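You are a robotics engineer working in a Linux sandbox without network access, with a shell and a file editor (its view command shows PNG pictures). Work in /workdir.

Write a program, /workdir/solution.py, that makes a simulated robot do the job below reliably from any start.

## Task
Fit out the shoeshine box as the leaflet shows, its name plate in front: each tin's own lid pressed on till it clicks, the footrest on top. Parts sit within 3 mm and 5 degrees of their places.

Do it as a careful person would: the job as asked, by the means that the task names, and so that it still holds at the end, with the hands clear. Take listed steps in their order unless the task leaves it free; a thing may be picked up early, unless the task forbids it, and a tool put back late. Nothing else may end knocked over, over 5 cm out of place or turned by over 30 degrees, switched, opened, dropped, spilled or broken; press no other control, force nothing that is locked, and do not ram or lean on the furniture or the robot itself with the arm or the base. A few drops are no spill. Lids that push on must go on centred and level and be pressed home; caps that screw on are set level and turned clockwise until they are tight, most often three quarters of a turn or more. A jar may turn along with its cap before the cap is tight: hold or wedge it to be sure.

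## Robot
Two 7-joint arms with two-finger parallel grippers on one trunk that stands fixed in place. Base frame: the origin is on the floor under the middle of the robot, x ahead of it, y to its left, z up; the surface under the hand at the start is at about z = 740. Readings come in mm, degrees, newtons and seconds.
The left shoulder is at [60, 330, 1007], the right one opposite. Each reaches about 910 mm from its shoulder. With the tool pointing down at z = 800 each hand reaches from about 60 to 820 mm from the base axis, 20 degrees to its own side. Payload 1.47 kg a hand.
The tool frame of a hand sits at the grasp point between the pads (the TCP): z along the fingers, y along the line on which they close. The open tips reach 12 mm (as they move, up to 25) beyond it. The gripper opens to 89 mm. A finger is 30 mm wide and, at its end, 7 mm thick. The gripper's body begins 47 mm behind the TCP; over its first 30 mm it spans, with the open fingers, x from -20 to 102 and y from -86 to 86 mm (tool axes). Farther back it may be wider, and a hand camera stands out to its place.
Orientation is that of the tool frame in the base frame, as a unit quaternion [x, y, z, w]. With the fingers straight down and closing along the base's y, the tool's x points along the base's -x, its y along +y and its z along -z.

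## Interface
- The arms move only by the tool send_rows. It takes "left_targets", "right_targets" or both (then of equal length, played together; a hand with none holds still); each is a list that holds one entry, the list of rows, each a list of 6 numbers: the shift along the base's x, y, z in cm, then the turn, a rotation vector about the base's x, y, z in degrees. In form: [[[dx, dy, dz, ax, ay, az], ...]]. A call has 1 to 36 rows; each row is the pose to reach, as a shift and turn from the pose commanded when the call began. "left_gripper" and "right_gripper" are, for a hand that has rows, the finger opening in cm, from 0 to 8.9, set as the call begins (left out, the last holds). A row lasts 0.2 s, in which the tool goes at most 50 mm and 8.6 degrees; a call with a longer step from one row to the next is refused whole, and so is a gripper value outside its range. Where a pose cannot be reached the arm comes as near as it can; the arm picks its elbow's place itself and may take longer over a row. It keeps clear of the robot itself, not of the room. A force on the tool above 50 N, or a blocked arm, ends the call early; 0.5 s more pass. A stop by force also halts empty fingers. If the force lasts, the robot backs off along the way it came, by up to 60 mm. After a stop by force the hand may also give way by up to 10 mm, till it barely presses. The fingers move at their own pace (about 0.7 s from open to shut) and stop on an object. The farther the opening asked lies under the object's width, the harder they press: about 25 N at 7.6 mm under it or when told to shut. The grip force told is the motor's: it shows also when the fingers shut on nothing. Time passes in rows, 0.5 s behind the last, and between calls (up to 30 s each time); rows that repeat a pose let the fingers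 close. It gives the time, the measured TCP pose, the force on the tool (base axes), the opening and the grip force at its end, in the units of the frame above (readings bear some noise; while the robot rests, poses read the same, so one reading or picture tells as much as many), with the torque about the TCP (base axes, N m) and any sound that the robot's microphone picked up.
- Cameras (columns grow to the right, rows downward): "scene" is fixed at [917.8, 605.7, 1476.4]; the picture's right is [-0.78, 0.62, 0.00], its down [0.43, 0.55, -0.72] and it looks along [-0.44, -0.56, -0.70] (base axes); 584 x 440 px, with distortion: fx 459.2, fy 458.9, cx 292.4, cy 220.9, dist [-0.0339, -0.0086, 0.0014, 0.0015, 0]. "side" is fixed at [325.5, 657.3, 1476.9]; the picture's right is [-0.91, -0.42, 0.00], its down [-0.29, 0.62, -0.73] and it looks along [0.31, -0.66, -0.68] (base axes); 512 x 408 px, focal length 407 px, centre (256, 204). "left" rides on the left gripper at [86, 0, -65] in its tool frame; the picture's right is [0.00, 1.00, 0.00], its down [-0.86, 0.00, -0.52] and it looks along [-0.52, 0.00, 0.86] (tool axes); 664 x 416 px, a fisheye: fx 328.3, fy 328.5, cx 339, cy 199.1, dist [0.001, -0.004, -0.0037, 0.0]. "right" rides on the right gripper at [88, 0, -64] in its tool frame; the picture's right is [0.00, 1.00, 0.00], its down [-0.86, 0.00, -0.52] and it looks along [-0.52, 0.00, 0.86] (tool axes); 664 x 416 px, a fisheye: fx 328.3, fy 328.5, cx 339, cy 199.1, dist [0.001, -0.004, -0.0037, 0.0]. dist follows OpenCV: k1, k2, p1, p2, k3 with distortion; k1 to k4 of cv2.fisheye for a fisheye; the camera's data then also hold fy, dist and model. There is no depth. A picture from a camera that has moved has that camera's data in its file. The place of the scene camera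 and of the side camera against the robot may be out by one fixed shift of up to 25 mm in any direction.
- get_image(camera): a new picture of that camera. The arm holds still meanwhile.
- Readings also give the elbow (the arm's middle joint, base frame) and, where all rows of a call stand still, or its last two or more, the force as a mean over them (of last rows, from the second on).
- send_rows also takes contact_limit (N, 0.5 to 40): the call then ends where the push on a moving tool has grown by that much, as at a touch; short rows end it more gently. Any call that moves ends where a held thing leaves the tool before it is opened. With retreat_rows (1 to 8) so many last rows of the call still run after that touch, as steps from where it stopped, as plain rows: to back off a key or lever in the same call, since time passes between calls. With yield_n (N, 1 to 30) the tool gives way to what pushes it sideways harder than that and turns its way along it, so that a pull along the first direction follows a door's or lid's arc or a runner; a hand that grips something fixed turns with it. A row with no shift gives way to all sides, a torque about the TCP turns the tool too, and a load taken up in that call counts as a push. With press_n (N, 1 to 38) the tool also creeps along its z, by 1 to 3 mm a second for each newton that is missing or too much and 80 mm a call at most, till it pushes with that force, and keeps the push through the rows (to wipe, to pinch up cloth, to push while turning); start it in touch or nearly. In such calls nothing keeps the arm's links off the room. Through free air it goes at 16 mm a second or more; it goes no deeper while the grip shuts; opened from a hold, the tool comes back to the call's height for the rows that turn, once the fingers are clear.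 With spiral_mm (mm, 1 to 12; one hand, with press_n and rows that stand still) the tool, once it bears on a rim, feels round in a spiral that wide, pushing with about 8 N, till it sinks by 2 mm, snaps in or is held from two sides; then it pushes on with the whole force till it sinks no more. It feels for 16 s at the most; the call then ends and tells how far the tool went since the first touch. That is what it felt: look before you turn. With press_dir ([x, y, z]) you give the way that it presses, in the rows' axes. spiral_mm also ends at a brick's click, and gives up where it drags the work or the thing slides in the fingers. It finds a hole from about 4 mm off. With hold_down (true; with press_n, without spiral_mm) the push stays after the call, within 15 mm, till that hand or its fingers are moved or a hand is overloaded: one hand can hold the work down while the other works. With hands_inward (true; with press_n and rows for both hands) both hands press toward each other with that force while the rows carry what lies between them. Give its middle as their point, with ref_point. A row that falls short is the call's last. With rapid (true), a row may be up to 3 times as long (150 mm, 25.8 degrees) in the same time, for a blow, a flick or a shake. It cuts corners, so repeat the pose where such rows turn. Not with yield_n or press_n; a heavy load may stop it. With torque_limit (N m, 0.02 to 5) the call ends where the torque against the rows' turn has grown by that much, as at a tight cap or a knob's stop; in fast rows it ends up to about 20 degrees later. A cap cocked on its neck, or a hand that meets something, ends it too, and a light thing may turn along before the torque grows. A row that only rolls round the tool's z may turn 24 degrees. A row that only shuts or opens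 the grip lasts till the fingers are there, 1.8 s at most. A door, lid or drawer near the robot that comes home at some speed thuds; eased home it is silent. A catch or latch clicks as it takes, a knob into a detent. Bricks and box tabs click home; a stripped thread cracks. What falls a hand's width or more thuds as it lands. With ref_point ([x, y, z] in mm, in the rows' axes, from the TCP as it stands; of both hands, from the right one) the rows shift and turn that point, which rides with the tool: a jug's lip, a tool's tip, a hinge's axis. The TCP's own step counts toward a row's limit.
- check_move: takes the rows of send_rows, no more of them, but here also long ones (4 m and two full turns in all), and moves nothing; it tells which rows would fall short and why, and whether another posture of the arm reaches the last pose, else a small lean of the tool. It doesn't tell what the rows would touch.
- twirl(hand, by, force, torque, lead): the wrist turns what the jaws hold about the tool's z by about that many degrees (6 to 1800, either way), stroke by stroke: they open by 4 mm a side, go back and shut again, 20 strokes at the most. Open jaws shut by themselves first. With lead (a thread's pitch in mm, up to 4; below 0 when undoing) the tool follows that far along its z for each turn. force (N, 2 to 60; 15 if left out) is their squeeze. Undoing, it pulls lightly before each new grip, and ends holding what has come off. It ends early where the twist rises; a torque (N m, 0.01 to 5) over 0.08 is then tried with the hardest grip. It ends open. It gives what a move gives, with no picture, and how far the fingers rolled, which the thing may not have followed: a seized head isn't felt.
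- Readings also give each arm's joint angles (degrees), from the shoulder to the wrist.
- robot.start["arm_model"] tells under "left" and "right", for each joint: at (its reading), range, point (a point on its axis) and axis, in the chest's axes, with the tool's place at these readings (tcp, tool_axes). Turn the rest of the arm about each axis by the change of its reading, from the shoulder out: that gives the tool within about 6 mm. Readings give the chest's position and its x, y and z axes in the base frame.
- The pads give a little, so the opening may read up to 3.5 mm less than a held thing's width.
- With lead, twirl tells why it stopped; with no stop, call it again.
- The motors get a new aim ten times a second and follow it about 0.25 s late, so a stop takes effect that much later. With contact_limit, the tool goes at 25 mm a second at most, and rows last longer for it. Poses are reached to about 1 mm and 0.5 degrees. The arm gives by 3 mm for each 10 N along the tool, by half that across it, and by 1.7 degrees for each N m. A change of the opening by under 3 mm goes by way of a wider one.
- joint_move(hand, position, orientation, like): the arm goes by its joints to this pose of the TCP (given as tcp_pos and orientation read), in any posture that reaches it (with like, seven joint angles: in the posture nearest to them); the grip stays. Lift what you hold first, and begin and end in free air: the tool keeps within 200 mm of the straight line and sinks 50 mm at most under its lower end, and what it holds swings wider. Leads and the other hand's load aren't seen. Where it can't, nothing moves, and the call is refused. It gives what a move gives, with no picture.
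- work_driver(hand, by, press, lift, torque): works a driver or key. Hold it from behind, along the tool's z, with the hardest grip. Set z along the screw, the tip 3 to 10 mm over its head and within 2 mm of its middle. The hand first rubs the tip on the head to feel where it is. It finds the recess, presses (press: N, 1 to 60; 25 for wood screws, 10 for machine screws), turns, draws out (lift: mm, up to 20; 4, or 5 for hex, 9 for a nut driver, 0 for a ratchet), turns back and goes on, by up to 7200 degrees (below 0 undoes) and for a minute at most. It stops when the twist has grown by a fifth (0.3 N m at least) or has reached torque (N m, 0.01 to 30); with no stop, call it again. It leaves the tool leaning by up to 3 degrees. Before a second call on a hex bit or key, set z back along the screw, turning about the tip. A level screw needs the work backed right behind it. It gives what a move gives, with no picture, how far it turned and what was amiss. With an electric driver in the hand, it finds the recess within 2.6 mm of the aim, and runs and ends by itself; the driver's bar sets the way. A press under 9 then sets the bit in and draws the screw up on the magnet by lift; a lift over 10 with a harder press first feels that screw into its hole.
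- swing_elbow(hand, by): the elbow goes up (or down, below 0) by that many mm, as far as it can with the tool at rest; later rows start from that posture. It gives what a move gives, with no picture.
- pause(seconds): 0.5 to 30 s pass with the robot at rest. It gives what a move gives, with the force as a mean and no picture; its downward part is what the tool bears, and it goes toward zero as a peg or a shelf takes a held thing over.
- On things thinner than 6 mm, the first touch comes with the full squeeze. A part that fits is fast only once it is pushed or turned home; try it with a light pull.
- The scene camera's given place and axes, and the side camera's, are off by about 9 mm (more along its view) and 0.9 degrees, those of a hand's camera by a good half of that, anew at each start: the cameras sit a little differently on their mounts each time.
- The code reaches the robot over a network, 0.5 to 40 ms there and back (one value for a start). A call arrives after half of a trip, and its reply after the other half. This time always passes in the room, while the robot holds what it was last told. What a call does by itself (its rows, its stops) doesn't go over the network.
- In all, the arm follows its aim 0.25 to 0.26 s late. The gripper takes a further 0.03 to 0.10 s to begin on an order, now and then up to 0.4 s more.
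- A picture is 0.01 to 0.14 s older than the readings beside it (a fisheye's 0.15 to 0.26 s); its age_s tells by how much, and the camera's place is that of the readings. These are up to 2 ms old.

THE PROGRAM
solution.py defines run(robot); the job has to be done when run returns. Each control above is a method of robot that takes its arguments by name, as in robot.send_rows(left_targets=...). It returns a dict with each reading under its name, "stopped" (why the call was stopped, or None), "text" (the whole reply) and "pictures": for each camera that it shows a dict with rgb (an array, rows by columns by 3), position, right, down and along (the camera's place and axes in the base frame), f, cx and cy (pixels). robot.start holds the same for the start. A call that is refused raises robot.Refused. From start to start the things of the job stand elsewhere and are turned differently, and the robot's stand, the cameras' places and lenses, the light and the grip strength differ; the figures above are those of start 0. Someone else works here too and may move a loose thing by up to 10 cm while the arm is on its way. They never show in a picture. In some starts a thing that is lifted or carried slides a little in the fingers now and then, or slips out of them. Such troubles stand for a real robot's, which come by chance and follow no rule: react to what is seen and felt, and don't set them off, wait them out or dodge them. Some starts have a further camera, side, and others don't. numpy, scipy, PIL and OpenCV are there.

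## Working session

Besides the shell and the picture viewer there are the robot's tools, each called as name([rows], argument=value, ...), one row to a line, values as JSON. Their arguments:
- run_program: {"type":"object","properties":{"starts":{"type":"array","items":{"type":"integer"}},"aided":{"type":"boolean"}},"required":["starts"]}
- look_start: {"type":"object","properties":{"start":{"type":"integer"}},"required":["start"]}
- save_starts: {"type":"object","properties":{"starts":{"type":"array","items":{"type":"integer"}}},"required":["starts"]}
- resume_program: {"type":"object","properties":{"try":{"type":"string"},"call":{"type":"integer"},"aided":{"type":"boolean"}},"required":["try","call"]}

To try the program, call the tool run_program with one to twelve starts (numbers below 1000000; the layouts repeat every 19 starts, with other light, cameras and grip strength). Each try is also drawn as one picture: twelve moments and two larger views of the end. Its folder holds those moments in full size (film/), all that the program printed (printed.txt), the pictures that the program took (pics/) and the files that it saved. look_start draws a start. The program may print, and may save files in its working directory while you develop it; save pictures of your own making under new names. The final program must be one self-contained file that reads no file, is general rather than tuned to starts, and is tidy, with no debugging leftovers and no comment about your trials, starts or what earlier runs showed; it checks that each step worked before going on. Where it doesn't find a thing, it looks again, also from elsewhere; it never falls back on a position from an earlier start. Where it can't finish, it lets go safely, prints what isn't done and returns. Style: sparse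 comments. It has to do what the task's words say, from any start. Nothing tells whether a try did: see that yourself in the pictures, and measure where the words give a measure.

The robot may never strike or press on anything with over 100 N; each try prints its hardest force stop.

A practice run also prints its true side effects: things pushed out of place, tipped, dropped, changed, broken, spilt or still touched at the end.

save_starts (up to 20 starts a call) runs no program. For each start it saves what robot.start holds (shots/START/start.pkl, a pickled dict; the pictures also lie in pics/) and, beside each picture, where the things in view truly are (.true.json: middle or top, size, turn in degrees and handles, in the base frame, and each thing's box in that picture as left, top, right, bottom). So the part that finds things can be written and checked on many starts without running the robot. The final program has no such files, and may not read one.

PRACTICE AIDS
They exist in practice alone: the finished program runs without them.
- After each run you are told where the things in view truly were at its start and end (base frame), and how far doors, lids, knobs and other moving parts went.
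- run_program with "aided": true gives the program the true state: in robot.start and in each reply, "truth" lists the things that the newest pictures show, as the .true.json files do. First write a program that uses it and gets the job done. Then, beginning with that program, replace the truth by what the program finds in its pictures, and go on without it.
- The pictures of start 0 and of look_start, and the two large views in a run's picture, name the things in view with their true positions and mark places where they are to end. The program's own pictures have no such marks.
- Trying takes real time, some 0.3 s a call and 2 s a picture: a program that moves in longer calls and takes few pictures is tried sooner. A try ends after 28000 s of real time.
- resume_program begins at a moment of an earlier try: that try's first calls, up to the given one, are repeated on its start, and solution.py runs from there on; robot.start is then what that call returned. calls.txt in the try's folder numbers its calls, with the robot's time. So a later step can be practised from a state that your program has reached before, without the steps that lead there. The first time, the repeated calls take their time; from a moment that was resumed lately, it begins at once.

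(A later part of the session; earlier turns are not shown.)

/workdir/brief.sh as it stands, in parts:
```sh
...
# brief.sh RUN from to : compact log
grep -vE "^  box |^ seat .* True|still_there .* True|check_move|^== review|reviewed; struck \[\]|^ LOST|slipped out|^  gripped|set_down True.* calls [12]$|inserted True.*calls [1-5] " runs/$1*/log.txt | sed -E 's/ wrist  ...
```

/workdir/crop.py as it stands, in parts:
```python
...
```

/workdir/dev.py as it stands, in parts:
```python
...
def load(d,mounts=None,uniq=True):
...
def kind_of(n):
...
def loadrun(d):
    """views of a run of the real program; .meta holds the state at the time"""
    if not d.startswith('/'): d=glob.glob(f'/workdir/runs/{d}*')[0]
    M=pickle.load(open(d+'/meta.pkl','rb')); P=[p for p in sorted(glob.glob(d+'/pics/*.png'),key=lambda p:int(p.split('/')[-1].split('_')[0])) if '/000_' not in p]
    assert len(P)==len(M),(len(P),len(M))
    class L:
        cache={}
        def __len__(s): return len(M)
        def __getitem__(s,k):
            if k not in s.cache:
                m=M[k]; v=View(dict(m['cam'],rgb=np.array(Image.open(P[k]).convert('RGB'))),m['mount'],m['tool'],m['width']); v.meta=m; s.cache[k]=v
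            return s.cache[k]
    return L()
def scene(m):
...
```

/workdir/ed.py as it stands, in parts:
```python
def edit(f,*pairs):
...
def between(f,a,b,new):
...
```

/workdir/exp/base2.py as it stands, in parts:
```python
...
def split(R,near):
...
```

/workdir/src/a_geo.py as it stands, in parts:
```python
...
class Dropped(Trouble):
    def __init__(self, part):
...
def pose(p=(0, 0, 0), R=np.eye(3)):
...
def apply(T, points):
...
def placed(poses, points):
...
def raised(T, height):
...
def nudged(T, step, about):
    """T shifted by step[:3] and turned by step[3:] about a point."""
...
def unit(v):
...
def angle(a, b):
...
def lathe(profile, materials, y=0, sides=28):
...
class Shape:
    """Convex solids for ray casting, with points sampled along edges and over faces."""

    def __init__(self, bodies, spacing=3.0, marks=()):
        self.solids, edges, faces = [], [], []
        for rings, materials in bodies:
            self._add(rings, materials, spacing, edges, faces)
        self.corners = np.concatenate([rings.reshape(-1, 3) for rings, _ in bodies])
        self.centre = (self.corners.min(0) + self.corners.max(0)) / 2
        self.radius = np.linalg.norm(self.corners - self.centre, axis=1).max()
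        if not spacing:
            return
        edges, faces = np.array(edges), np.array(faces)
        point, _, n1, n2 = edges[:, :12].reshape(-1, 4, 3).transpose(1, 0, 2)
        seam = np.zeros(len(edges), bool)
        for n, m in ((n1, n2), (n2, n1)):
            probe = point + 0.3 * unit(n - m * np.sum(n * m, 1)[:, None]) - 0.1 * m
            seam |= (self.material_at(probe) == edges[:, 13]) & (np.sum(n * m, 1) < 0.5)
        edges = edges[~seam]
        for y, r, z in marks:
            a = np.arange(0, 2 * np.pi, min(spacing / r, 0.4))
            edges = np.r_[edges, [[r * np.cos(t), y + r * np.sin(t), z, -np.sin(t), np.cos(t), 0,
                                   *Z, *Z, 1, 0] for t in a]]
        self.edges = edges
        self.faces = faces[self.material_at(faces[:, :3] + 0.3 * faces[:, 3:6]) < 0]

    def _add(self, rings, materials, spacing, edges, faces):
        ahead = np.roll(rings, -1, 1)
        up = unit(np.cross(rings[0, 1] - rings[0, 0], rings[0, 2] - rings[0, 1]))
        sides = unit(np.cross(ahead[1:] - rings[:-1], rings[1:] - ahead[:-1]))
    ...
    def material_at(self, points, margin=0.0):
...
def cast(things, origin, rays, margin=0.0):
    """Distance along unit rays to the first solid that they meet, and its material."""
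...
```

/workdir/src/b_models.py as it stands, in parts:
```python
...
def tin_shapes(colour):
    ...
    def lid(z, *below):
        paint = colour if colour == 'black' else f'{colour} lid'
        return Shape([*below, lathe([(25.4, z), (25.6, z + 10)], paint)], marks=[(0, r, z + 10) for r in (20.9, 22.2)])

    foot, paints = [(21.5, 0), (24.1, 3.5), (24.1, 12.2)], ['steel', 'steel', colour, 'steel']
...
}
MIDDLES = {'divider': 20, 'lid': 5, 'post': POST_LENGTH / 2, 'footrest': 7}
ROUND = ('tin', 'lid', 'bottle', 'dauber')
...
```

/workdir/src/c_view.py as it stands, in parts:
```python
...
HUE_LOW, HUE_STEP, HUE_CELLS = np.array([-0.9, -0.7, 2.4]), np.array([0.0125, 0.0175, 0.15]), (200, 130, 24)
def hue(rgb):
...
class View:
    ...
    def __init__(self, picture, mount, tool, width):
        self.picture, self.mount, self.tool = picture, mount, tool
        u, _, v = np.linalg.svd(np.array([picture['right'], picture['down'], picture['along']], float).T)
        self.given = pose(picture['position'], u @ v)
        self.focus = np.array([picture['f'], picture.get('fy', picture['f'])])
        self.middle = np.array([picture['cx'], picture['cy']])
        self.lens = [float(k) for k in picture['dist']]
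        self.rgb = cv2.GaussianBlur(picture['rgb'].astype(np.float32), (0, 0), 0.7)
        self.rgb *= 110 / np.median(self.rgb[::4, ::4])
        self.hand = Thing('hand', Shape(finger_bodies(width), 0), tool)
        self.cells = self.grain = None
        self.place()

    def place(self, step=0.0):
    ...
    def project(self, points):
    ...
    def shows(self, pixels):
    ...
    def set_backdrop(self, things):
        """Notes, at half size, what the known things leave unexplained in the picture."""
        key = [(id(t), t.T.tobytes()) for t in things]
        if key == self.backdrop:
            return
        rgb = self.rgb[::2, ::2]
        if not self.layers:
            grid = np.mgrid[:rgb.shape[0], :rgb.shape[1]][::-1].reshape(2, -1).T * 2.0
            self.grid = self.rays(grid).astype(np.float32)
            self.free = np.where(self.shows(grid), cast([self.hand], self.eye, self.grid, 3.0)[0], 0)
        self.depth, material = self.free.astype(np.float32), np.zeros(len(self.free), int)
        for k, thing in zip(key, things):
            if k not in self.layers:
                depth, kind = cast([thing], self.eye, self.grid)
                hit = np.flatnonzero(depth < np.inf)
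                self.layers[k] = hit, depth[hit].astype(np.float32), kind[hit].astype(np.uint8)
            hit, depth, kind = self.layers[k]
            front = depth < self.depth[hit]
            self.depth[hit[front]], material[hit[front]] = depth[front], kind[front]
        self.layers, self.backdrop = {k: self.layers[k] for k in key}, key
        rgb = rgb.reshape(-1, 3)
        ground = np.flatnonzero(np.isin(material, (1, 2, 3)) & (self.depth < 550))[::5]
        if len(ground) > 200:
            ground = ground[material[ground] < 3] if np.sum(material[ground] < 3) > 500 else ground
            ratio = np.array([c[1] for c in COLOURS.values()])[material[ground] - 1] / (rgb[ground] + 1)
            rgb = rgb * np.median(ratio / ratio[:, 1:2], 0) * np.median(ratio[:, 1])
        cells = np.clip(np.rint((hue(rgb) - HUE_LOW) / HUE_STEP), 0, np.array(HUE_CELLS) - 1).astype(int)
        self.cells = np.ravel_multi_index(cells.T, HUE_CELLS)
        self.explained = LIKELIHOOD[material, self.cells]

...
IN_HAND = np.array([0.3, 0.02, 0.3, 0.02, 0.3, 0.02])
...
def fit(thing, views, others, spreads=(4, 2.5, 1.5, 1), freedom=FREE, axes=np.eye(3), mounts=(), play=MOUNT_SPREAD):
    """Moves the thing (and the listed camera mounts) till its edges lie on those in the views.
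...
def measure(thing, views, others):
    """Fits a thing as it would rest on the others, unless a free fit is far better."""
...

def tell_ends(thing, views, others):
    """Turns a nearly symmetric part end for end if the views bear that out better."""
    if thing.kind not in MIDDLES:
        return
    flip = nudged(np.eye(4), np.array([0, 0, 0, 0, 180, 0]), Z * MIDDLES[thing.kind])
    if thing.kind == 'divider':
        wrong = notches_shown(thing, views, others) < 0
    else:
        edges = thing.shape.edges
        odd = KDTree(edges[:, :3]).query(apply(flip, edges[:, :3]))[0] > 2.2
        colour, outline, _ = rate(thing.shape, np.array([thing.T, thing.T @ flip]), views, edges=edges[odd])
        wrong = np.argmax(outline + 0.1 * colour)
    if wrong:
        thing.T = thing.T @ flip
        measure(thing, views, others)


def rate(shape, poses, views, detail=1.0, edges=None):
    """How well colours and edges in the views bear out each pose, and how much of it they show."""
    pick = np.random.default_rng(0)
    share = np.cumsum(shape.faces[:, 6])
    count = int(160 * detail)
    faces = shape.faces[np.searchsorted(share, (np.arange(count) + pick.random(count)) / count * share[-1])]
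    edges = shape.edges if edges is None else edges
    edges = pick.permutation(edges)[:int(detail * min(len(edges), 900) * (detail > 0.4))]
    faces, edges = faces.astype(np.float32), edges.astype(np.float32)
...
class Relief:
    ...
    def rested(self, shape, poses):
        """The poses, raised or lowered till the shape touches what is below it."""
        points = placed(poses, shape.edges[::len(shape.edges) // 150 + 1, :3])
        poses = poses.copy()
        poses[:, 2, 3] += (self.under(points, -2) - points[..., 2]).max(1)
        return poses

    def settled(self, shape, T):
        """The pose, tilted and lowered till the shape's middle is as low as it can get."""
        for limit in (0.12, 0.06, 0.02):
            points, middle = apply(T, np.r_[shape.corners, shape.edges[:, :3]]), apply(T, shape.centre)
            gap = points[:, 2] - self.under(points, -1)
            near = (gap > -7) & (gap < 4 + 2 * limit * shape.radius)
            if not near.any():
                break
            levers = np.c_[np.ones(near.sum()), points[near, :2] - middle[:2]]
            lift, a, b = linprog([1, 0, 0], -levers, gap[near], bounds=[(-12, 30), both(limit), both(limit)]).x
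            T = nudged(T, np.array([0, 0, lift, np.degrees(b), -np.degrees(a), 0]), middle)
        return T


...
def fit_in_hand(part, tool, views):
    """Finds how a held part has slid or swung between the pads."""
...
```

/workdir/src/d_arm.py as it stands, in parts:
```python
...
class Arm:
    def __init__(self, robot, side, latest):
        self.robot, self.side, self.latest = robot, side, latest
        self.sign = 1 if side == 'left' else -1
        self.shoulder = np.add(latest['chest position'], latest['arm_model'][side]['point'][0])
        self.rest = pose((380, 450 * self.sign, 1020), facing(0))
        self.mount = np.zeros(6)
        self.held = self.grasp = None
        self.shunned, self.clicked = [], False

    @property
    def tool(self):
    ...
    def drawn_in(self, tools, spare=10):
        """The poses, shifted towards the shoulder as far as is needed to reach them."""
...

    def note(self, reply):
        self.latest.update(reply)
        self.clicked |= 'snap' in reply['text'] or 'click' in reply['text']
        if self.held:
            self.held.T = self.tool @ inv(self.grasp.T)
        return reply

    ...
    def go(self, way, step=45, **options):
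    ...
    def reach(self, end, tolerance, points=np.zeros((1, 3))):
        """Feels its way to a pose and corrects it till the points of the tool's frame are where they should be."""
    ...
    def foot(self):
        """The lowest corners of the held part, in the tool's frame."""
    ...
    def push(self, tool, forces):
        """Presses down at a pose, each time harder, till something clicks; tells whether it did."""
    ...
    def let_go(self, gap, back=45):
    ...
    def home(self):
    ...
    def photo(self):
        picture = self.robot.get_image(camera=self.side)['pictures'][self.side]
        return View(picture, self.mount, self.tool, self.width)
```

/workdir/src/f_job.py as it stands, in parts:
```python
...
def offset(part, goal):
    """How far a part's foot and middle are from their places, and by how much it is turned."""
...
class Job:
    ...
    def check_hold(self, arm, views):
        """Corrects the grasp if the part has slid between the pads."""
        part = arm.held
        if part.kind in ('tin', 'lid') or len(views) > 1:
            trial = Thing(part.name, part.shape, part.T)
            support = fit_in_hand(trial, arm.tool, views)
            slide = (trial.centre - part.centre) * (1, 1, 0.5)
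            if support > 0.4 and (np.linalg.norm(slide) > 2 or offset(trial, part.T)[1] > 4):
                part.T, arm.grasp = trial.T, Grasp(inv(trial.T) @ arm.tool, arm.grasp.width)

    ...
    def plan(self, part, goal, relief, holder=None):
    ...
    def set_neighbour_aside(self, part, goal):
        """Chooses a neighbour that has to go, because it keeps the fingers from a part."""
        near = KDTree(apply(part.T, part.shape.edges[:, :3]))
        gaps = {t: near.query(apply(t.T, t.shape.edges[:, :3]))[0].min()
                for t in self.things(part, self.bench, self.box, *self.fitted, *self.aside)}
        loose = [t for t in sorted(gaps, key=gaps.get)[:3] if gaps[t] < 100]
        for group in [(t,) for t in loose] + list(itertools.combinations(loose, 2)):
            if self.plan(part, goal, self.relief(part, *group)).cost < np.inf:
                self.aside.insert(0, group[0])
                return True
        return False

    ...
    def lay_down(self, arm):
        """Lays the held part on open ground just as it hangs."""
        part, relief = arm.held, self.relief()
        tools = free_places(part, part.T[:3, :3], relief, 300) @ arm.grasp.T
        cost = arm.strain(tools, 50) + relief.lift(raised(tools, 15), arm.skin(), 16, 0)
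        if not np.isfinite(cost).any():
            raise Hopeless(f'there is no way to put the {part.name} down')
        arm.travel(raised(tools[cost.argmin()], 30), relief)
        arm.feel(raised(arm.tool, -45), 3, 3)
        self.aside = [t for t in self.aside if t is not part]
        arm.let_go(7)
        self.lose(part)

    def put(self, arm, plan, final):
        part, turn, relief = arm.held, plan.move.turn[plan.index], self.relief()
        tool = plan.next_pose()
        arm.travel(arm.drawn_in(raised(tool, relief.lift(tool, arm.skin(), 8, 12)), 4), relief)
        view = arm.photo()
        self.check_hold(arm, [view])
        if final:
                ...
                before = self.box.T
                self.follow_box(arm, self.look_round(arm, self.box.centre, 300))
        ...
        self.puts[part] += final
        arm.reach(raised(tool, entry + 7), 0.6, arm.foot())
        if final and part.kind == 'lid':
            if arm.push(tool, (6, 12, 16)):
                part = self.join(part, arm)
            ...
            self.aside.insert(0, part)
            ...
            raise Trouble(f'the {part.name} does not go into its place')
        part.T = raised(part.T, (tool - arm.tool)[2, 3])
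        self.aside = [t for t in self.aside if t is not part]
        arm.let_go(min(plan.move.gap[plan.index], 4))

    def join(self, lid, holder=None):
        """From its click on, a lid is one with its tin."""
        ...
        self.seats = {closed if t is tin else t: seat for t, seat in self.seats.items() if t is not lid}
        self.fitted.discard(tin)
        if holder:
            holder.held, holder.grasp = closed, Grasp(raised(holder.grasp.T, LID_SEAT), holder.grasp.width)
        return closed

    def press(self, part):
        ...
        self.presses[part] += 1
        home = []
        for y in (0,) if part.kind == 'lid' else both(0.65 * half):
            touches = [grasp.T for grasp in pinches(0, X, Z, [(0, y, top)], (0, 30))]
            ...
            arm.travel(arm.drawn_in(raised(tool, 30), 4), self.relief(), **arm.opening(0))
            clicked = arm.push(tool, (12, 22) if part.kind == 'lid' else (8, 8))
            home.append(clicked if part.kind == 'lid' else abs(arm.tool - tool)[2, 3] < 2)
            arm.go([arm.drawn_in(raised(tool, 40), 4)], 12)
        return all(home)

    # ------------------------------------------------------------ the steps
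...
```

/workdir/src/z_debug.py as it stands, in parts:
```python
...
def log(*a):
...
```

```bash
cd /workdir && cat > t28.py <<'E'
exec(open('/workdir/dev.py').read())
import re
for run in sys.argv[1:]:
    V=loadrun(run); d=glob.glob(f'/workdir/runs/{run}*')[0]
    for l in open(d+'/log.txt'):
        if 'hold prior' in l and '| fit' in l:
            k=int(l.split()[-1]); v=V[k]; m=v.meta
            if not m['held'] or m['held'].split()[-1] not in('tin','lid'): continue
            p=[t for t in scene(m) if t.name==m['held']][0]
            name=p.name if 'closed' not in p.name else p.name[7:-3]+'lid'
            u=[u for u in m['truth'] if kind_of(u['name'])==name][0]
            if u['tilt']>5: continue
            c=lambda T: apply(T,p.shape.centre if 'closed' not in p.name else Z*18)-u['centre']
            T0=p.T; out=[]
            for s in (0,3,-3):
                p.T=pose(v.tool[:3,0]*s)@T0; P=p.T; v.set_backdrop([])
                s0=fit(p,[v],[],(1.5,1),IN_HAND/15,v.tool[:3,:3]); p.T=P
                s1=fit_in_hand(p,v.tool,[v]); out.append('%.2f %.2f %s'%(s0,s1,c(p.T).round(1)))
            print(run[-7:],k,p.name[:11],c(T0).round(1),' | '.join(out),flush=True)
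E
(OMP_NUM_THREADS=1 python3 t28.py 018_start42 018_start67 019_start63 > o1.txt 2>&1 &) ; OMP_NUM_THREADS=1 python3 t28.py 019_start66 019_start69 018_start39 > o2.txt 2>&1; sleep 5; cat o1.txt o2.txt | sed -E 's/ +/ /g'
```

```text
start42 53 black tin [ 0.3 -0.2 0.2] 0.71 0.75 [ 0.6 -0.4 1.4] | 0.29 0.76 [ 1.1 -1. 2.1] | 0.46 0.72 [-0.1 0.3 0.4]
start42 59 tan tin [ 1. -0.3 0.2] 0.74 0.81 [ 2.2 -1.5 2.5] | 0.28 0.81 [ 2.3 -1.6 2.7] | 0.49 0.81 [ 1.3 -0.6 1.4]
start42 65 oxblood tin [ 0.3 0.5 -0. ] 0.82 0.89 [1.2 1.4 1.7] | 0.29 0.89 [1.3 1.5 1.8] | 0.53 0.89 [1.1 1.3 1.5]
start42 71 black lid [ 0.4 0.2 -0.5] 0.65 0.75 [0.7 0.5 1. ] | 0.43 0.75 [0.8 0.5 1.1] | 0.57 0.75 [-0.3 -0.6 0.4]
start42 77 tan lid [ 0.7 0.3 -1.1] 0.56 0.80 [1. 0.6 0.7] | 0.38 0.80 [0.9 0.4 0.5] | 0.64 0.79 [0.5 0.1 0. ]
start42 83 oxblood lid [ 0.2 -0.5 -3.7] 0.36 0.77 [ 0.3 -0.3 0.6] | 0.37 0.77 [ 0.6 -0. 0.9] | 0.46 0.76 [ 0.4 -0.3 0.6]
start67 43 black tin [-1.1 0.3 -0. ] 0.65 0.74 [-1.1 0.3 -0.6] | 0.48 0.73 [ 0.7 -1.5 1.5] | 0.38 0.73 [-1.4 0.6 -1. ]
start67 47 black tin [ 0.7 0.1 -0.3] 0.60 0.71 [ 2.3 -1.4 2.8] | 0.26 0.72 [ 2.2 -1.4 2.7] | 0.50 0.69 [-1.1 1.8 -1. ]
start67 53 tan tin [-0.3 0.8 0.8] 0.65 0.72 [ 1.9 -1.4 2.9] | 0.45 0.72 [ 2.4 -1.9 3.6] | 0.40 0.72 [ 1.6 -1.1 2.5]
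start67 59 oxblood tin [ 0.2 -0.5 0.8] 0.69 0.70 [ 0.3 -0.7 1.2] | 0.32 0.70 [ 1.2 -1.5 2.3] | 0.47 0.70 [ 0.3 -0.6 1.2]
start67 65 black lid [-0.2 -0.5 -1.1] 0.52 0.75 [-0.1 -0.4 0.6] | 0.39 0.75 [-0.2 -0.5 0.5] | 0.67 0.70 [-2. -2.3 -1.7]
start67 71 tan lid [-0.5 0.1 -0.8] 0.60 0.68 [-0.5 0. -0.1] | 0.38 0.68 [-0.3 0.2 0.2] | 0.52 0.67 [-0.6 -0. -0.2]
start67 77 oxblood lid [0. 0.6 0.2] 0.54 0.75 [-0.3 0.3 1. ] | 0.39 0.75 [0.6 1.1 2.2] | 0.59 0.75 [-0.3 0.2 0.9]
start67 81 closed oxbl [-0.1 -0.1 -0.1] 0.65 0.73 [0.9 0.9 1.4] | 0.37 0.73 [1.5 1.6 2.7] | 0.39 0.73 [0.7 0.7 1.2]
start63 151 black tin [-0. 1.1 0.1] 0.66 0.73 [ 2.6 -1.4 2.7] | 0.48 0.74 [ 2.7 -1.6 2.9] | 0.35 0.66 [-0.6 1.6 -1.4]
start63 167 tan tin [-0.5 0.8 0.4] 0.59 0.76 [-0.4 -3.2 2.5] | 0.65 0.75 [-0.4 -3.3 2.6] | 0.39 0.76 [-0.4 -3.3 2.6]
start63 237 black lid [-0.6 0.5 -1.2] 0.71 0.76 [ 0.1 -0.2 0.4] | 0.51 0.76 [ 0.4 -0.5 0.9] | 0.54 0.75 [-0.4 0.3 -0.4]
start66 109 tan tin [-0.4 0.6 -0.1] 0.73 0.77 [-0.1 0.3 0.8] | 0.31 0.77 [ 1.2 -1. 2.3] | 0.44 0.76 [-0.1 0.2 0.7]
start66 125 oxblood tin [-0.4 -0. 0.6] 0.74 0.85 [-0.2 -0.2 1.8] | 0.29 0.86 [ 0.1 -0.5 2.1] | 0.53 0.85 [-0.2 -0.2 1.8]
start66 141 black lid [-0.4 0.7 0.2] 0.58 0.71 [-1. 1.3 1.1] | 0.49 0.73 [0.2 0.1 2.8] | 0.63 0.71 [-1.3 1.5 0.6]
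start66 147 black lid [-0.1 -0.2 -2.1] 0.42 0.81 [-0.7 -0.2 1.4] | 0.35 0.82 [-0.4 -0.2 1.6] | 0.62 0.76 [-1.2 -0.2 0.5]
start66 161 black lid [-0.1 0.4 -0.6] 0.48 0.71 [-0.6 0.9 1.9] | 0.45 0.71 [-0.5 0.8 2.1] | 0.67 0.67 [-2.2 2.5 -0.6]
start66 167 black lid [ 0.5 0.5 -2.5] 0.42 0.79 [-0.9 0.5 0.6] | 0.36 0.79 [-1. 0.5 0.5] | 0.55 0.82 [-0.6 0.5 1.2]
start66 175 black lid [-0.6 0.5 -0.9] 0.56 0.75 [-1.3 1.2 0.6] | 0.49 0.74 [-0.3 0.2 1.4] | 0.68 0.74 [-2.1 2. -0.5]
start66 181 black lid [ 0.2 -0.6 -2.1] 0.42 0.83 [-0.8 -0.5 0.9] | 0.38 0.83 [-0.3 -0.5 1.3] | 0.64 0.80 [-0.8 -0.5 0.6]
start66 195 black lid [-0.9 0.1 -0.8] 0.57 0.77 [-2.7 1.9 -0.7] | 0.48 0.75 [-0.8 -0. 1.1] | 0.72 0.76 [-2.7 1.9 -0.7]
start66 211 black lid [-0.1 0.3 -0.4] 0.50 0.74 [0. 0.2 2.4] | 0.47 0.75 [ 0.4 -0.2 2.9] | 0.69 0.74 [-0.1 0.3 2.2]
start66 490 oxblood lid [-0.6 -0.1 0.1] 0.74 0.81 [-0.6 -0.1 0.2] | 0.43 0.82 [0.2 0.7 1.4] | 0.48 0.82 [-0.5 0. 0.4]
start69 85 black tin [ 0.2 -0.1 0.7] 0.74 0.74 [ 0.2 -0.1 0.7] | 0.36 0.73 [ 0.7 -0.6 1.5] | 0.51 0.74 [-0.2 0.3 0.2]
start69 101 tan tin [ 0.2 -0.9 0.7] 0.73 0.74 [ 0.4 -1.1 1.2] | 0.35 0.73 [ 0.4 -1.1 1.4] | 0.50 0.74 [-0.6 -0.1 0. ]
start69 119 oxblood tin [-0.1 -0.1 0.1] 0.76 0.83 [0.7 0.7 1.4] | 0.32 0.88 [1.6 1.6 2.7] | 0.48 0.84 [0.8 0.8 1.6]
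start69 123 oxblood tin [0.2 0.4 0.3] 0.77 0.84 [0.8 0.9 0.9] | 0.34 0.86 [1.2 1.4 1.6] | 0.47 0.83 [0.5 0.7 0.6]
start69 139 black lid [-0.5 -0.5 -0.1] 0.69 0.70 [-0.3 -0.3 0.4] | 0.46 0.71 [0.3 0.3 1.3] | 0.50 0.71 [-0.4 -0.4 0.4]
start69 155 tan lid [-0.7 -0.2 -0.9] 0.64 0.76 [0. 0.5 0.7] | 0.33 0.75 [0.4 0.9 1.3] | 0.46 0.75 [-0. 0.5 0.7]
start69 161 tan lid [-0.1 0.2 -4.1] 0.32 0.73 [-0.6 -0.1 -0.4] | 0.35 0.74 [-0.5 -0. -0.4] | 0.54 0.74 [-0.8 -0.2 -0.7]
start69 276 oxblood lid [-0.5 -0.2 3. ] 0.49 0.76 [-1. -0.4 -0.6] | 0.47 0.76 [-0.6 -0.3 -0.2] | 0.28 0.76 [-0.7 -0.3 -0.3]
start69 284 oxblood lid [0.3 0.5 1.8] 0.59 0.73 [1. 1.2 1.1] | 0.47 0.72 [1.4 1.6 1.7] | 0.39 0.73 [0.8 1. 0.8]
start39 43 black tin [ 0.8 0. -0.1] 0.71 0.73 [ 2.5 -1.7 1.9] | 0.37 0.73 [ 2.7 -1.8 2.2] | 0.43 0.73 [ 2.5 -1.6 1.8]
start39 49 tan tin [0.4 0.7 0.5] 0.85 0.86 [0.8 0.9 1. ] | 0.30 0.88 [1.5 1.3 2. ] | 0.50 0.87 [0.8 0.9 1.2]
start39 55 oxblood tin [-0.1 -0.4 0.1] 0.73 0.89 [0.9 0.7 1.3] | 0.38 0.89 [0.9 0.7 1.4] | 0.48 0.88 [0.7 0.5 1.1]
start39 61 black lid [-0.1 -0.1 -0.2] 0.63 0.75 [0.3 0.3 1.6] | 0.43 0.75 [0.4 0.4 1.8] | 0.57 0.70 [-0.5 -0.5 0.4]
start39 67 tan lid [ 0.9 0.5 -0.8] 0.50 0.76 [0.8 0.4 0.7] | 0.39 0.75 [1.2 0.7 1.2] | 0.59 0.76 [1. 0.6 1. ]
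start39 73 oxblood lid [0.2 0.7 0.1] 0.53 0.69 [0.3 0.7 1.7] | 0.39 0.67 [0.3 0.7 1.6] | 0.59 0.68 [-0.3 0.1 0.7]
```

```bash
cd /workdir && cat > /tmp/e1.py <<'E'
from ed import *
edit('a_geo.py',
("""    def __init__(self, bodies, spacing=3.0, marks=()):""","""    def __init__(self, bodies, spacing=3.0, marks=(), hollow=(0, 0)):"""),
("""        self.faces = faces[self.material_at(faces[:, :3] + 0.3 * faces[:, 3:6]) < 0]
""","""        self.faces = faces[self.material_at(faces[:, :3] + 0.3 * faces[:, 3:6]) < 0]
        self.surface = np.r_[edges[:, :3], self.faces[::len(self.faces) // 400 + 1, :3]]
        within = np.linalg.norm(self.surface[:, :2], axis=1) < hollow[0]
        self.surface[within, 2] = np.maximum(self.surface[within, 2], hollow[1])
"""))
edit('b_models.py',
("""        return Shape([*below, lathe([(25.4, z), (25.6, z + 10)], paint)], marks=[(0, r, z + 10) for r in (20.9, 22.2)])
""","""        return Shape([*below, lathe([(25.4, z), (25.6, z + 10)], paint)], marks=[(0, r, z + 10) for r in (20.9, 22.2)],
                     hollow=(0, 0) if below else (25, 6.8))
"""))
edit('c_view.py',
("""        points = placed(poses, shape.edges[::len(shape.edges) // 150 + 1, :3])
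""","""        points = placed(poses, shape.surface[::len(shape.surface) // 220 + 1])
"""),
("""apply(T, np.r_[shape.corners, shape.edges[:, :3]]), apply(T, shape.centre)""","""apply(T, np.r_[shape.corners, shape.surface]), apply(T, shape.centre)"""))
edit('d_arm.py',
("""        self.shunned, self.clicked = [], False
""","""        self.shunned, self.clicked = [], False
"""),
("""    def note(self, reply):
        self.latest.update(reply)
        self.clicked |= 'snap' in reply['text'] or 'click' in reply['text']
""","""    def listen(self, reply):
        self.clicked |= 'snap' in reply['text'] or 'click' in reply['text']
        return reply

    def note(self, reply):
        self.latest.update(self.listen(reply))
"""),
("""        picture = self.robot.get_image(camera=self.side)['pictures'][self.side]
""","""        picture = self.listen(self.robot.get_image(camera=self.side))['pictures'][self.side]
"""))
edit('f_job.py',
("""            slide = (trial.centre - part.centre) * (1, 1, 0.5)
            if support > 0.4 and (np.linalg.norm(slide) > 2 or offset(trial, part.T)[1] > 4):
""","""            sideways = (trial.centre - part.centre) * (1, 1, 0)
            # One view tells distance poorly, and parts slide downward.
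            if len(views) == 1 and np.linalg.norm(sideways) < 3.5:
                trial.T = pose(-sideways) @ trial.T
            shift, turn = offset(trial, part.T)
            if support > 0.4 and (shift > 2.5 or turn > 4):
"""),
("""        near = KDTree(apply(part.T, part.shape.edges[:, :3]))
""","""        places = np.array([part.T] if goal is None else [part.T, goal])
        near = KDTree(np.concatenate(placed(places, part.shape.edges[:, :3])))
"""),
("""        arm.reach(raised(tool, entry + 7), 0.6, arm.foot())
        if final and part.kind == 'lid':
""","""        lidding, arm.clicked = final and part.kind == 'lid', False
        arm.reach(raised(tool, entry + 7), 0.6, arm.foot())
        if lidding:
"""),
("""        part.T = raised(part.T, (tool - arm.tool)[2, 3])
        self.aside = [t for t in self.aside if t is not part]
        arm.let_go(min(plan.move.gap[plan.index], 4))
""","""        self.aside = [t for t in self.aside if t is not part]
        # A lid that touches down early has brought its tin along, so it is fast.
        if part.kind == 'lid' and self.puts[part] and not final and (arm.tool - tool)[2, 3] > 9:
            self.join(part)
        else:
            part.T = raised(part.T, (tool - arm.tool)[2, 3])
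        arm.let_go(min(plan.move.gap[plan.index], 4))
        if lidding and arm.clicked and part in self.seats and part.kind == 'lid':
            self.join(part)
"""),
("""            clicked = arm.push(tool, (12, 22) if part.kind == 'lid' else (8, 8))
            home.append(clicked if part.kind == 'lid' else abs(arm.tool - tool)[2, 3] < 2)
            arm.go([arm.drawn_in(raised(tool, 40), 4)], 12)
        return all(home)
""","""            arm.push(tool, (12, 22, 30) if part.kind == 'lid' else (8, 8))
            rests.append(abs(arm.tool - tool)[2, 3])
            arm.go([arm.drawn_in(raised(tool, 40), 4)], 12)
        return arm.clicked if part.kind == 'lid' else max(rests) < 2
"""),
("""        home = []
""","""        rests = []
"""))
E
PYTHONPATH=. python3 /tmp/e1.py && ./build.sh && cat ed.py && OMP_NUM_THREADS=1 python3 crop.py 019_start66 "black tin" 90:88,89 80:78 && cp v/a.png v/b.png && OMP_NUM_THREADS=1 python3 crop.py 019_start66 "tan lid" 224:222,223 214:212
```

```text
2009 solution.py
def edit(f,*pairs):
    s=open('/workdir/src/'+f).read()
    for a,b in pairs:
        assert s.count(a)==1,(f,a,s.count(a))
        s=s.replace(a,b)
    open('/workdir/src/'+f,'w').write(s)
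def between(f,a,b,new):
    s=open('/workdir/src/'+f).read(); i=s.index(a); j=s.index(b,i) if b else len(s)
    open('/workdir/src/'+f,'w').write(s[:i]+new+s[j:])
```

View /workdir/v/b.png

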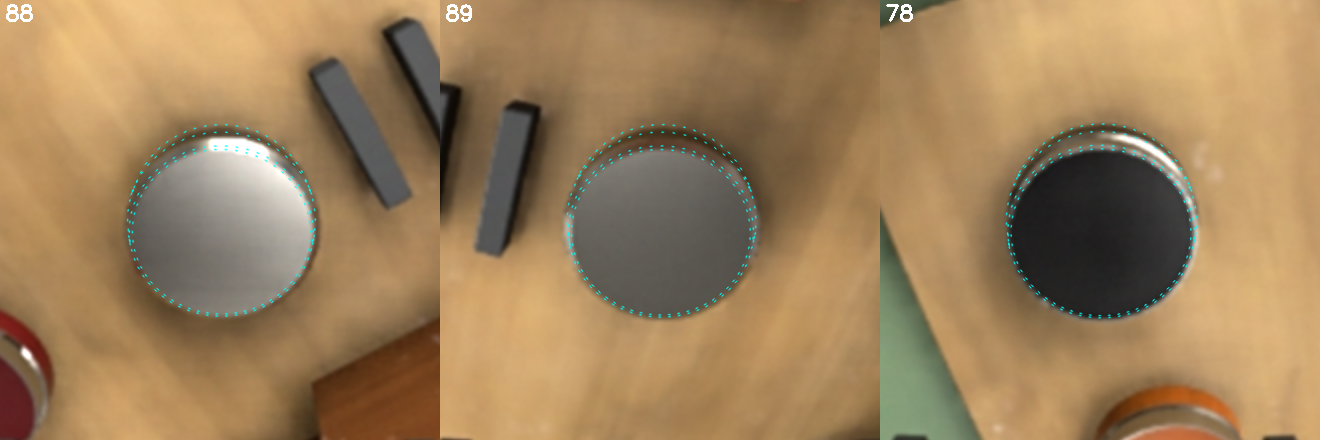

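View /workdir/v/a.png

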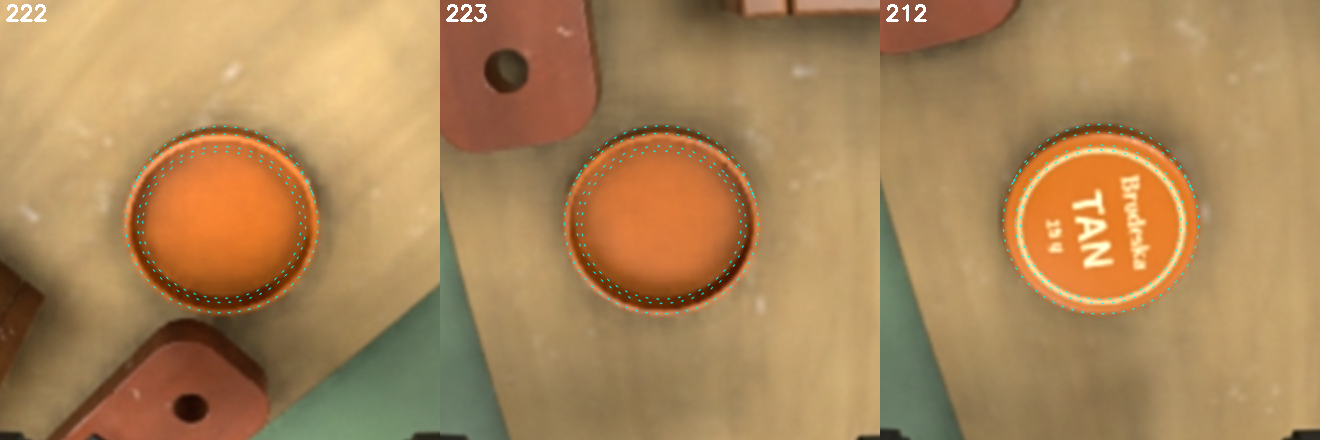

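```bash
cd /workdir && cat > t29.py <<'E'
exec(open('/workdir/dev.py').read())
from collections import defaultdict
G=np.mgrid[-17:17.1:1,-17:17.1:1].reshape(2,-1).T; G=G[np.linalg.norm(G,axis=1)<17]
out=[]
for run in sys.argv[1:]:
    V=loadrun(run); d=glob.glob(f'/workdir/runs/{run}*')[0]
    M=pickle.load(open(d+'/meta.pkl','rb'))
    for k,m in enumerate(M):
        if m['held'] or (k>120 and k%2): continue
        eye=np.array(m['cam']['position'])
        U=[u for u in m['truth'] if kind_of(u['name']).split()[-1] in('tin','lid') and u['centre'][1]>-790 and (u['tilt']<3 or u['tilt']>177) and np.linalg.norm(eye-u['centre'])<330]
        if not U: continue
        v=V[k]; V.cache.clear(); S=scene(m)
        for u in U:
            n=kind_of(u['name']); h=10.15 if 'tin' in n else 5
            if 'tin' in n and any('lid' in w['name'] and np.linalg.norm(np.subtract(w['centre'],u['centre']))<50 and w['centre'][2]>u['centre'][2] for w in m['truth']): continue
            P=np.c_[G,np.full(len(G),h)]+u['centre']; px=v.project(P)
            others=[t for t in S if np.linalg.norm(t.centre-u['centre'])>15]
            far=np.linalg.norm(P-v.eye,axis=1)
            seen=v.shows(px)&(cast([v.hand]+others,v.eye,unit(P-v.eye),2)[0]>far-3)
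            if seen.mean()<0.9: continue
            px=px[seen].astype(np.float32)
            c=cv2.remap(v.rgb,px[None],None,cv2.INTER_LINEAR)[0]
            s=328*3/far.mean()
            b=cv2.remap(cv2.GaussianBlur(v.rgb,(0,0),s),px[None],None,cv2.INTER_LINEAR)[0]
            out.append((run,k,n,u['tilt']>90,far.mean(),angle(v.eye-u['centre'],Z),np.median(c,0),np.std((c-b).mean(1)),np.percentile(abs((c-b).mean(1)),75)))
pickle.dump(out,open('/tmp/face_%s.pkl'%sys.argv[1],'wb'))
E
(OMP_NUM_THREADS=1 python3 t29.py 019_start66 016_start57 016_start60 016_start65 017_start58 017_start59 018_start42 > o1.txt 2>&1 &) ; time OMP_NUM_THREADS=1 python3 t29.py 019_start69 019_start63 017_start61 017_start62 017_start68 018_start67 018_start39 > o2.txt 2>&1; sleep 20; cat o1.txt o2.txt; cat > /tmp/q.py <<'E'
import pickle,glob,numpy as np
np.set_printoptions(precision=1,suppress=True,linewidth=170)
O=sum((pickle.load(open(f,'rb')) for f in glob.glob('/tmp/face_*.pkl')),[])
for n in sorted({o[2] for o in O}):
  for down in (False,True):
    for lo,hi in ((0,220),(220,400)):
      L=[o for o in O if o[2]==n and o[3]==down and lo<o[4]<hi]
      if not L: continue
      q=(0,2,10,50,90,98,100)
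      if 'lid' in n: print(n,down,hi,len(L),'std',np.percentile([o[7] for o in L],q),'q75',np.percentile([o[8] for o in L],q))
      else: print(n,down,hi,len(L),'blue',np.percentile([o[6][2] for o in L],q),'b/r',np.percentile([100*o[6][2]/o[6][0] for o in L],q))
E
python3 /tmp/q.py
```

```text
black lid False 220 122 std [23.2 25.4 31.2 36.8 51.1 57.1 58.4] q75 [21.1 25.9 28.6 34.4 46.2 51.7 53. ]
black lid False 400 253 std [ 7.9 13.  19.1 26.3 36.1 39.8 42.4] q75 [ 7.3 14.  19.8 26.9 36.5 41.6 47.5]
black tin False 220 93 blue [27.1 28.8 30.6 44.9 58.8 62.5 68.3] b/r [ 82.   83.   85.8  97.9 108.4 111.6 114.9]
black tin False 400 70 blue [19.4 22.5 31.1 40.2 57.9 79.2 94.1] b/r [ 81.1  82.5  86.5  97.5 108.9 111.4 112.3]
black tin True 220 17 blue [ 80.4  83.1  97.1 131.2 142.4 238.1 279.4] b/r [86.9 87.2 88.  90.3 91.7 92.7 93.1]
black tin True 400 23 blue [ 76.7  77.2  80.1  95.2 204.3 330.6 399.1] b/r [85.5 85.5 85.9 88.  92.7 97.2 99.8]
oxblood lid False 220 129 std [13.  16.6 19.1 24.2 32.7 34.2 38.4] q75 [14.8 16.4 17.4 21.6 29.1 30.8 34.1]
oxblood lid False 400 201 std [10.1 10.8 13.5 18.9 24.  27.  27.7] q75 [10.1 10.8 13.4 18.7 24.1 26.5 29.1]
oxblood tin False 220 132 blue [ 29.9  31.1  35.2  48.   76.4 129.9 136.1] b/r [30.7 34.3 37.7 45.9 59.8 72.3 73.4]
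oxblood tin False 400 149 blue [ 24.9  26.5  32.   48.1  90.6 138.3 141.1] b/r [31.2 34.3 36.6 46.2 66.6 80.7 83.9]
oxblood tin True 220 3 blue [111.3 111.4 111.9 114.5 117.1 117.7 117.8] b/r [82.  82.1 82.5 84.5 85.2 85.3 85.3]
oxblood tin True 400 3 blue [119.2 119.5 120.8 127.2 131.2 132.  132.2] b/r [84.1 84.1 84.2 84.8 85.  85.  85. ]
tan lid False 220 132 std [17.1 18.4 20.5 24.7 31.5 34.  35.4] q75 [17.4 18.6 20.6 23.5 30.  32.9 34.5]
tan lid False 400 233 std [ 8.3 10.8 13.7 17.7 21.6 26.1 27.7] q75 [ 9.7 12.2 15.  19.4 23.4 27.6 29.2]
tan lid True 220 18 std [ 1.8  1.9  1.9  2.2  6.8 12.9 14.1] q75 [ 3.5  3.5  3.7  4.4  8.5 15.2 17.2]
tan lid True 400 77 std [ 1.   1.   1.1  1.4  3.2  5.2 11.7] q75 [ 2.2  2.2  2.4  2.8  4.3  6.1 12.3]
tan tin False 220 136 blue [ 33.5  34.   36.1  53.8  77.1 114.8 117.6] b/r [19.1 20.2 22.2 27.  37.3 48.7 49.2]
tan tin False 400 120 blue [ 29.9  35.9  40.6  51.4  90.2 125.4 142.5] b/r [18.  20.5 22.7 29.9 44.4 56.6 70.5]
real	0m56.528s
user	0m54.682s
sys	0m0.762s
```

```bash
cd /workdir && cat > /tmp/e1.py <<'E'
from ed import *
edit('c_view.py',
("""        self.cells = self.grain = None
""","""        self.cells = self.grain = None
        self.balance = np.ones(3)
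"""),
("""            rgb = rgb * np.median(ratio / ratio[:, 1:2], 0) * np.median(ratio[:, 1])
        cells = np.clip(np.rint((hue(rgb) - HUE_LOW) / HUE_STEP), 0, np.array(HUE_CELLS) - 1).astype(int)
""","""            self.balance = np.median(ratio / ratio[:, 1:2], 0) * np.median(ratio[:, 1])
        cells = np.clip(np.rint((hue(rgb * self.balance) - HUE_LOW) / HUE_STEP), 0, np.array(HUE_CELLS) - 1).astype(int)
"""))
E
PYTHONPATH=. python3 /tmp/e1.py
sed -i 's/G=np.mgrid\[-17:17.1:1,-17:17.1:1\].reshape(2,-1).T; G=G\[np.linalg.norm(G,axis=1)<17\]/G=np.mgrid[-17:17.1:1,-17:17.1:1].reshape(2,-1).T; G=G[np.linalg.norm(G,axis=1)<15]/; s/V.cache.clear(); S=scene(m)/V.cache.clear(); S=scene(m); v.set_backdrop(S); v.rgb=v.rgb*v.balance.astype(np.float32)/; s/s=328\*3\/far.mean()/s=328*2\/far.mean()/' t29.py
(OMP_NUM_THREADS=1 python3 t29.py 019_start66 016_start57 016_start60 016_start65 017_start58 017_start59 018_start42 > o1.txt 2>&1 &) ; time OMP_NUM_THREADS=1 python3 t29.py 019_start69 019_start63 017_start61 017_start62 017_start68 018_start67 018_start39 > o2.txt 2>&1; while pgrep -f t29.py >/dev/null; do sleep 3; done; cat o1.txt o2.txt; python3 /tmp/q.py
```

```text
black lid False 220 125 std [14.9 16.6 21.2 25.4 31.5 36.8 37.8] q75 [14.9 17.9 21.7 26.2 32.1 35.9 38.4]
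black lid False 400 263 std [ 5.2  8.5 11.3 16.1 22.2 24.3 27.8] q75 [ 5.   8.9 12.  17.  23.5 26.4 28.7]
black tin False 220 93 blue [19.3 21.6 23.9 30.  39.4 44.2 45.6] b/r [80.7 84.2 88.  91.5 95.9 97.2 99.7]
black tin False 400 72 blue [14.1 15.2 25.  32.  44.4 62.6 77.9] b/r [ 84.1  84.5  86.9  91.4  97.4 102.  104. ]
black tin True 220 17 blue [ 61.   61.1  61.3  80.5  91.7 181.  221.9] b/r [82.7 82.8 83.2 86.4 87.2 89.4 90.1]
black tin True 400 25 blue [ 55.9  56.3  58.   72.  141.2 249.3 301.5] b/r [81.1 81.2 81.4 83.6 88.7 90.9 91.7]
oxblood lid False 220 130 std [ 7.  10.4 13.2 16.6 21.  22.1 23.7] q75 [ 8.5 10.6 13.5 16.9 21.  22.4 24.4]
oxblood lid False 400 206 std [ 5.3  6.4  8.1 11.9 15.3 17.1 17.8] q75 [ 6.3  6.6  8.2 12.2 16.2 18.8 21.1]
oxblood tin False 220 135 blue [21.6 23.6 28.1 36.1 50.7 79.8 82. ] b/r [29.4 32.3 36.2 42.4 55.  68.9 69.7]
oxblood tin False 400 161 blue [ 19.2  20.1  26.7  36.3  66.2 106.4 109.1] b/r [29.8 32.6 34.9 42.2 63.6 76.3 77.6]
oxblood tin True 220 3 blue [90.8 90.9 91.3 93.5 97.7 98.5 98.7] b/r [85.1 85.2 85.4 86.8 86.8 86.8 86.8]
oxblood tin True 400 3 blue [ 98.2  98.3  98.7 100.7 104.8 105.6 105.8] b/r [86.5 86.5 86.6 87.  87.7 87.8 87.8]
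tan lid False 220 133 std [ 9.7 12.  14.7 17.6 19.9 21.6 26.3] q75 [10.2 12.2 15.  17.5 19.7 22.  24.6]
tan lid False 400 236 std [ 4.1  5.9  8.6 11.6 14.4 16.4 17.2] q75 [ 4.8  6.8  8.8 12.4 15.  17.3 18.8]
tan lid True 220 18 std [0.7 0.7 0.8 0.9 2.5 4.  4. ] q75 [1.  1.1 1.1 1.3 3.2 5.5 6. ]
tan lid True 400 80 std [0.5 0.5 0.5 0.6 1.1 2.1 4.8] q75 [0.8 0.8 0.9 1.  1.3 2.  4.9]
tan tin False 220 137 blue [16.1 25.9 28.8 36.  51.5 75.  76.7] b/r [18.  18.9 20.8 25.3 34.4 47.  47.5]
tan tin False 400 121 blue [23.7 28.  32.  40.3 72.2 88.6 97.1] b/r [17.3 19.2 21.4 27.9 41.4 49.8 60.8]
real	4m43.546s
user	4m30.723s
sys	0m9.642s
```

```bash
cd /workdir && cat > /tmp/e1.py <<'E'
from ed import *
between('c_view.py','def tell_ends(','def rate(','''def top_shown(thing, views, others):
    """Above zero if a tin or lid shows polish or lettering where the pose has its top, and none on its underside."""
    disc = np.mgrid[-15:16, -15:16, :1].reshape(3, -1).T
    disc, total = disc[np.linalg.norm(disc, axis=1) < 15], 0.0
    for view in views:
        slant, far = unit(view.eye - thing.centre) @ thing.T[:3, 2], np.linalg.norm(view.eye - thing.centre)
        points = apply(thing.T, disc + thing.shape.centre * (1 + np.sign(slant)))
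        pixels = view.project(points).astype(np.float32)
        seen = view.shows(pixels) & (cast([view.hand, *others], view.eye, unit(points - view.eye), 2.0)[0] > far - 25)
        if abs(slant) < 0.5 or far > 340 or seen.mean() < 0.5:
            continue
        sharp, soft = (cv2.remap(rgb, pixels[None, seen], None, cv2.INTER_LINEAR)[0] * view.balance
                       for rgb in (view.rgb, cv2.GaussianBlur(view.rgb, (0, 0), 660 / far)))
        if thing.kind == 'lid' or 'closed' in thing.name:
            top = np.percentile(abs(sharp - soft).mean(1), 75) > 5
        else:
            red, _, blue = np.median(sharp, 0)
            top = blue < max(52, 0.76 * red)
        total += slant * (1.5 if top else -1) * (200 / far) ** 2
    return total


def tell_ends(thing, views, others):
    """Turns a nearly symmetric part end for end if the views bear that out better."""
    if thing.kind not in MIDDLES:
        return
    flip = nudged(np.eye(4), np.array([0, 0, 0, 0, 180, 0]), Z * MIDDLES[thing.kind])
    if thing.kind in ('divider', 'tin', 'lid'):
        wrong = (notches_shown if thing.kind == 'divider' else top_shown)(thing, views, others) < 0
    else:
        edges = thing.shape.edges
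        odd = KDTree(edges[:, :3]).query(apply(flip, edges[:, :3]))[0] > 2.2
        colour, outline, _ = rate(thing.shape, np.array([thing.T, thing.T @ flip]), views, edges=edges[odd])
        wrong = np.argmax(outline + 0.1 * colour)
    if wrong:
        thing.T = thing.T @ flip
        measure(thing, views, others)


''')
edit('b_models.py',("MIDDLES = {'divider': 20, 'lid': 5,","MIDDLES = {'divider': 20, 'tin': 10, 'lid': 5,"))
edit('f_job.py',("        if lidding and arm.clicked and part in self.seats and part.kind == 'lid':","        if lidding and arm.clicked and part.kind == 'lid':"),
("""        self.fitted.discard(tin)
""","""        self.fitted.discard(tin)
        self.aside = [t for t in self.aside if t not in (tin, lid)]
"""))
E
PYTHONPATH=. python3 /tmp/e1.py; cat t25.py; grep -n "^== " runs/019_start63/log.txt | cut -c1-60 | awk '{printf "%s; ", $0} END{print ""}' | sed -E 's/ call [0-9]+ t [0-9]+//g; s/[0-9]+:== //g'
```

```text
exec(open('/workdir/dev.py').read())
import re
src=open('/workdir/src/z_debug.py').read(); exec(src[src.index('def err('):src.index('def extra')])
for run in sys.argv[1:]:
  for d in sorted(glob.glob(f'/workdir/runs/{run}*')):
    V=loadrun(d); L=open(d+'/log.txt').read().split('\n== ')
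    for blk in L[1:]:
        m=re.match(r'([a-z ]+?)( ASIDE)? pic (\d+)',blk)
        if m[1]=='review' or ' confirm' not in blk: continue
        k=int(m[3]); views=[V[k],V[k+1]]; S=scene(views[1].meta); TRUTH=views[1].meta['truth']
        p=min([t for t in S if t.name==m[1]],key=lambda t:angle(t.centre-views[0].eye,views[0].T[:3,2]))
        O=[t for t in S if t is not p]
        for v in views: v.set_backdrop(O)
        T0=p.T; s=measure(p,views,O); T1=p.T; p.T=T0; s2=measure_closely(p,views,O)
        if s2!=s or s<0.35: print(d[-11:],k,p.name,'%.2f %.2f'%(s,s2),err(p,T1),'|',err(p),flush=True)
        V.cache.clear()
long divider pic 22; review pic 28 call 78; long divider pic 32; long divider pic 36; short divider pic 38; review pic 44 call 141; short divider pic 48; review pic 53 call 248; short divider pic 57; review pic 62 call 351; short divider pic 66; review pic 71 call 462; short divider pic 75; review pic 80 call 569; short divider pic 84; review pic 89 call 676; short divider pic 93; review pic 98 call 785; short divider pic 102; review pic 106 call 885; short divider pic 110; review pic 116 call 921; short divider pic 120; review pic 125 call 1100; short divider pic 129; short divider pic 133; black tin pic 135; review pic 144 call 1174; black tin pic 148; black tin pic 152; tan tin pic 154; review pic 160 call 1236; tan tin pic 164; tan tin pic 168; oxblood tin pic 170; review pic 208 call 1384; black lid pic 212; review pic 218 call 1416; black lid pic 222; black lid pic 226; review pic 230 call 1476; black lid pic 234; closed black tin pic 238; tan lid pic 240; review pic 278 call 1625; oxblood lid pic 282; review pic 288 call 1655; oxblood lid pic 292; oxblood lid pic 298; oxblood lid pic 304; oxblood lid pic 310; oxblood lid pic 316; oxblood lid pic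 322; oxblood lid pic 328; oxblood lid pic 334; oxblood lid pic 340; oxblood lid pic 346; oxblood lid pic 352; oxblood lid pic 358; oxblood lid pic 364; brush pic 370; review pic 376 call 1983; brush pic 380; brush pic 384; dauber pic 386; review pic 392 call 2049; dauber pic 396; bottle pic 398; review pic 404 call 2092; bottle pic 408; bottle pic 412; review pic 414 call 2132; post pic 418; review pic 424 call 2169; post pic 428; post pic 432; post pic 434; review pic 440 call 2232; post pic 444; post pic 448; footrest pic 450; review pic 456 call 2303; footrest pic 460; footrest pic 464; review pic 466 call 2343; 
```

```bash
cd /workdir && grep -A3 -E "^== short divider pic (48|57|66|120) " runs/019_start63/log.txt | cut -c1-170; OMP_NUM_THREADS=1 python3 crop.py 019_start63 "short divider" 50:48,49 122:120
```

```text
== short divider pic 48 call 151 t 523
 confirm True belief 1.27 support 0.57 err [-0.2 15.4 -0.5] tilt 9.1/9 yaw 0.0
 plan right cost 1.0 w 6 gap 7.0 at [ 0.  48.  48.7] tilt 4>0 az 0 wrist [23. 70. 82.] [81. 55. 20.] goal
  gripped 5.9 hover support 0.61 call 162
--
== short divider pic 57 call 258 t 712
 confirm True belief 1.31 support 0.71 err [-0.8 15.1 -0. ] tilt 0.0/0 yaw -0.1
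 plan right cost 0.1 w 6 gap 7.0 at [ 0.  48.  48.7] tilt 0>0 az 0 wrist [43. 61. 80.] [81. 55. 20.] goal
  gripped 6.2 hover support 0.74 call 270
--
== short divider pic 66 call 361 t 888
 confirm True belief 1.22 support 0.65 err [-0.7 15.6 -0. ] tilt 0.0/0 yaw -0.3
 plan right cost 0.1 w 6 gap 7.0 at [ 0.  48.  48.7] tilt 0>0 az 0 wrist [43. 61. 80.] [81. 55. 20.] goal
  gripped 5.9 hover support 0.76 call 373
--
== short divider pic 120 call 933 t 1795
 confirm True belief 1.40 support 0.58 err [0.  0.7 5.2] tilt 10.3/9 yaw -0.0
 plan left cost 1.5 w 6 gap 7.0 at [ 0.  30.  48.7] tilt 6>0 az 0 wrist [26. 71. 84.] [ 90.  54. -34.] goal
  gripped 6.0 hover support 0.63 call 948
```

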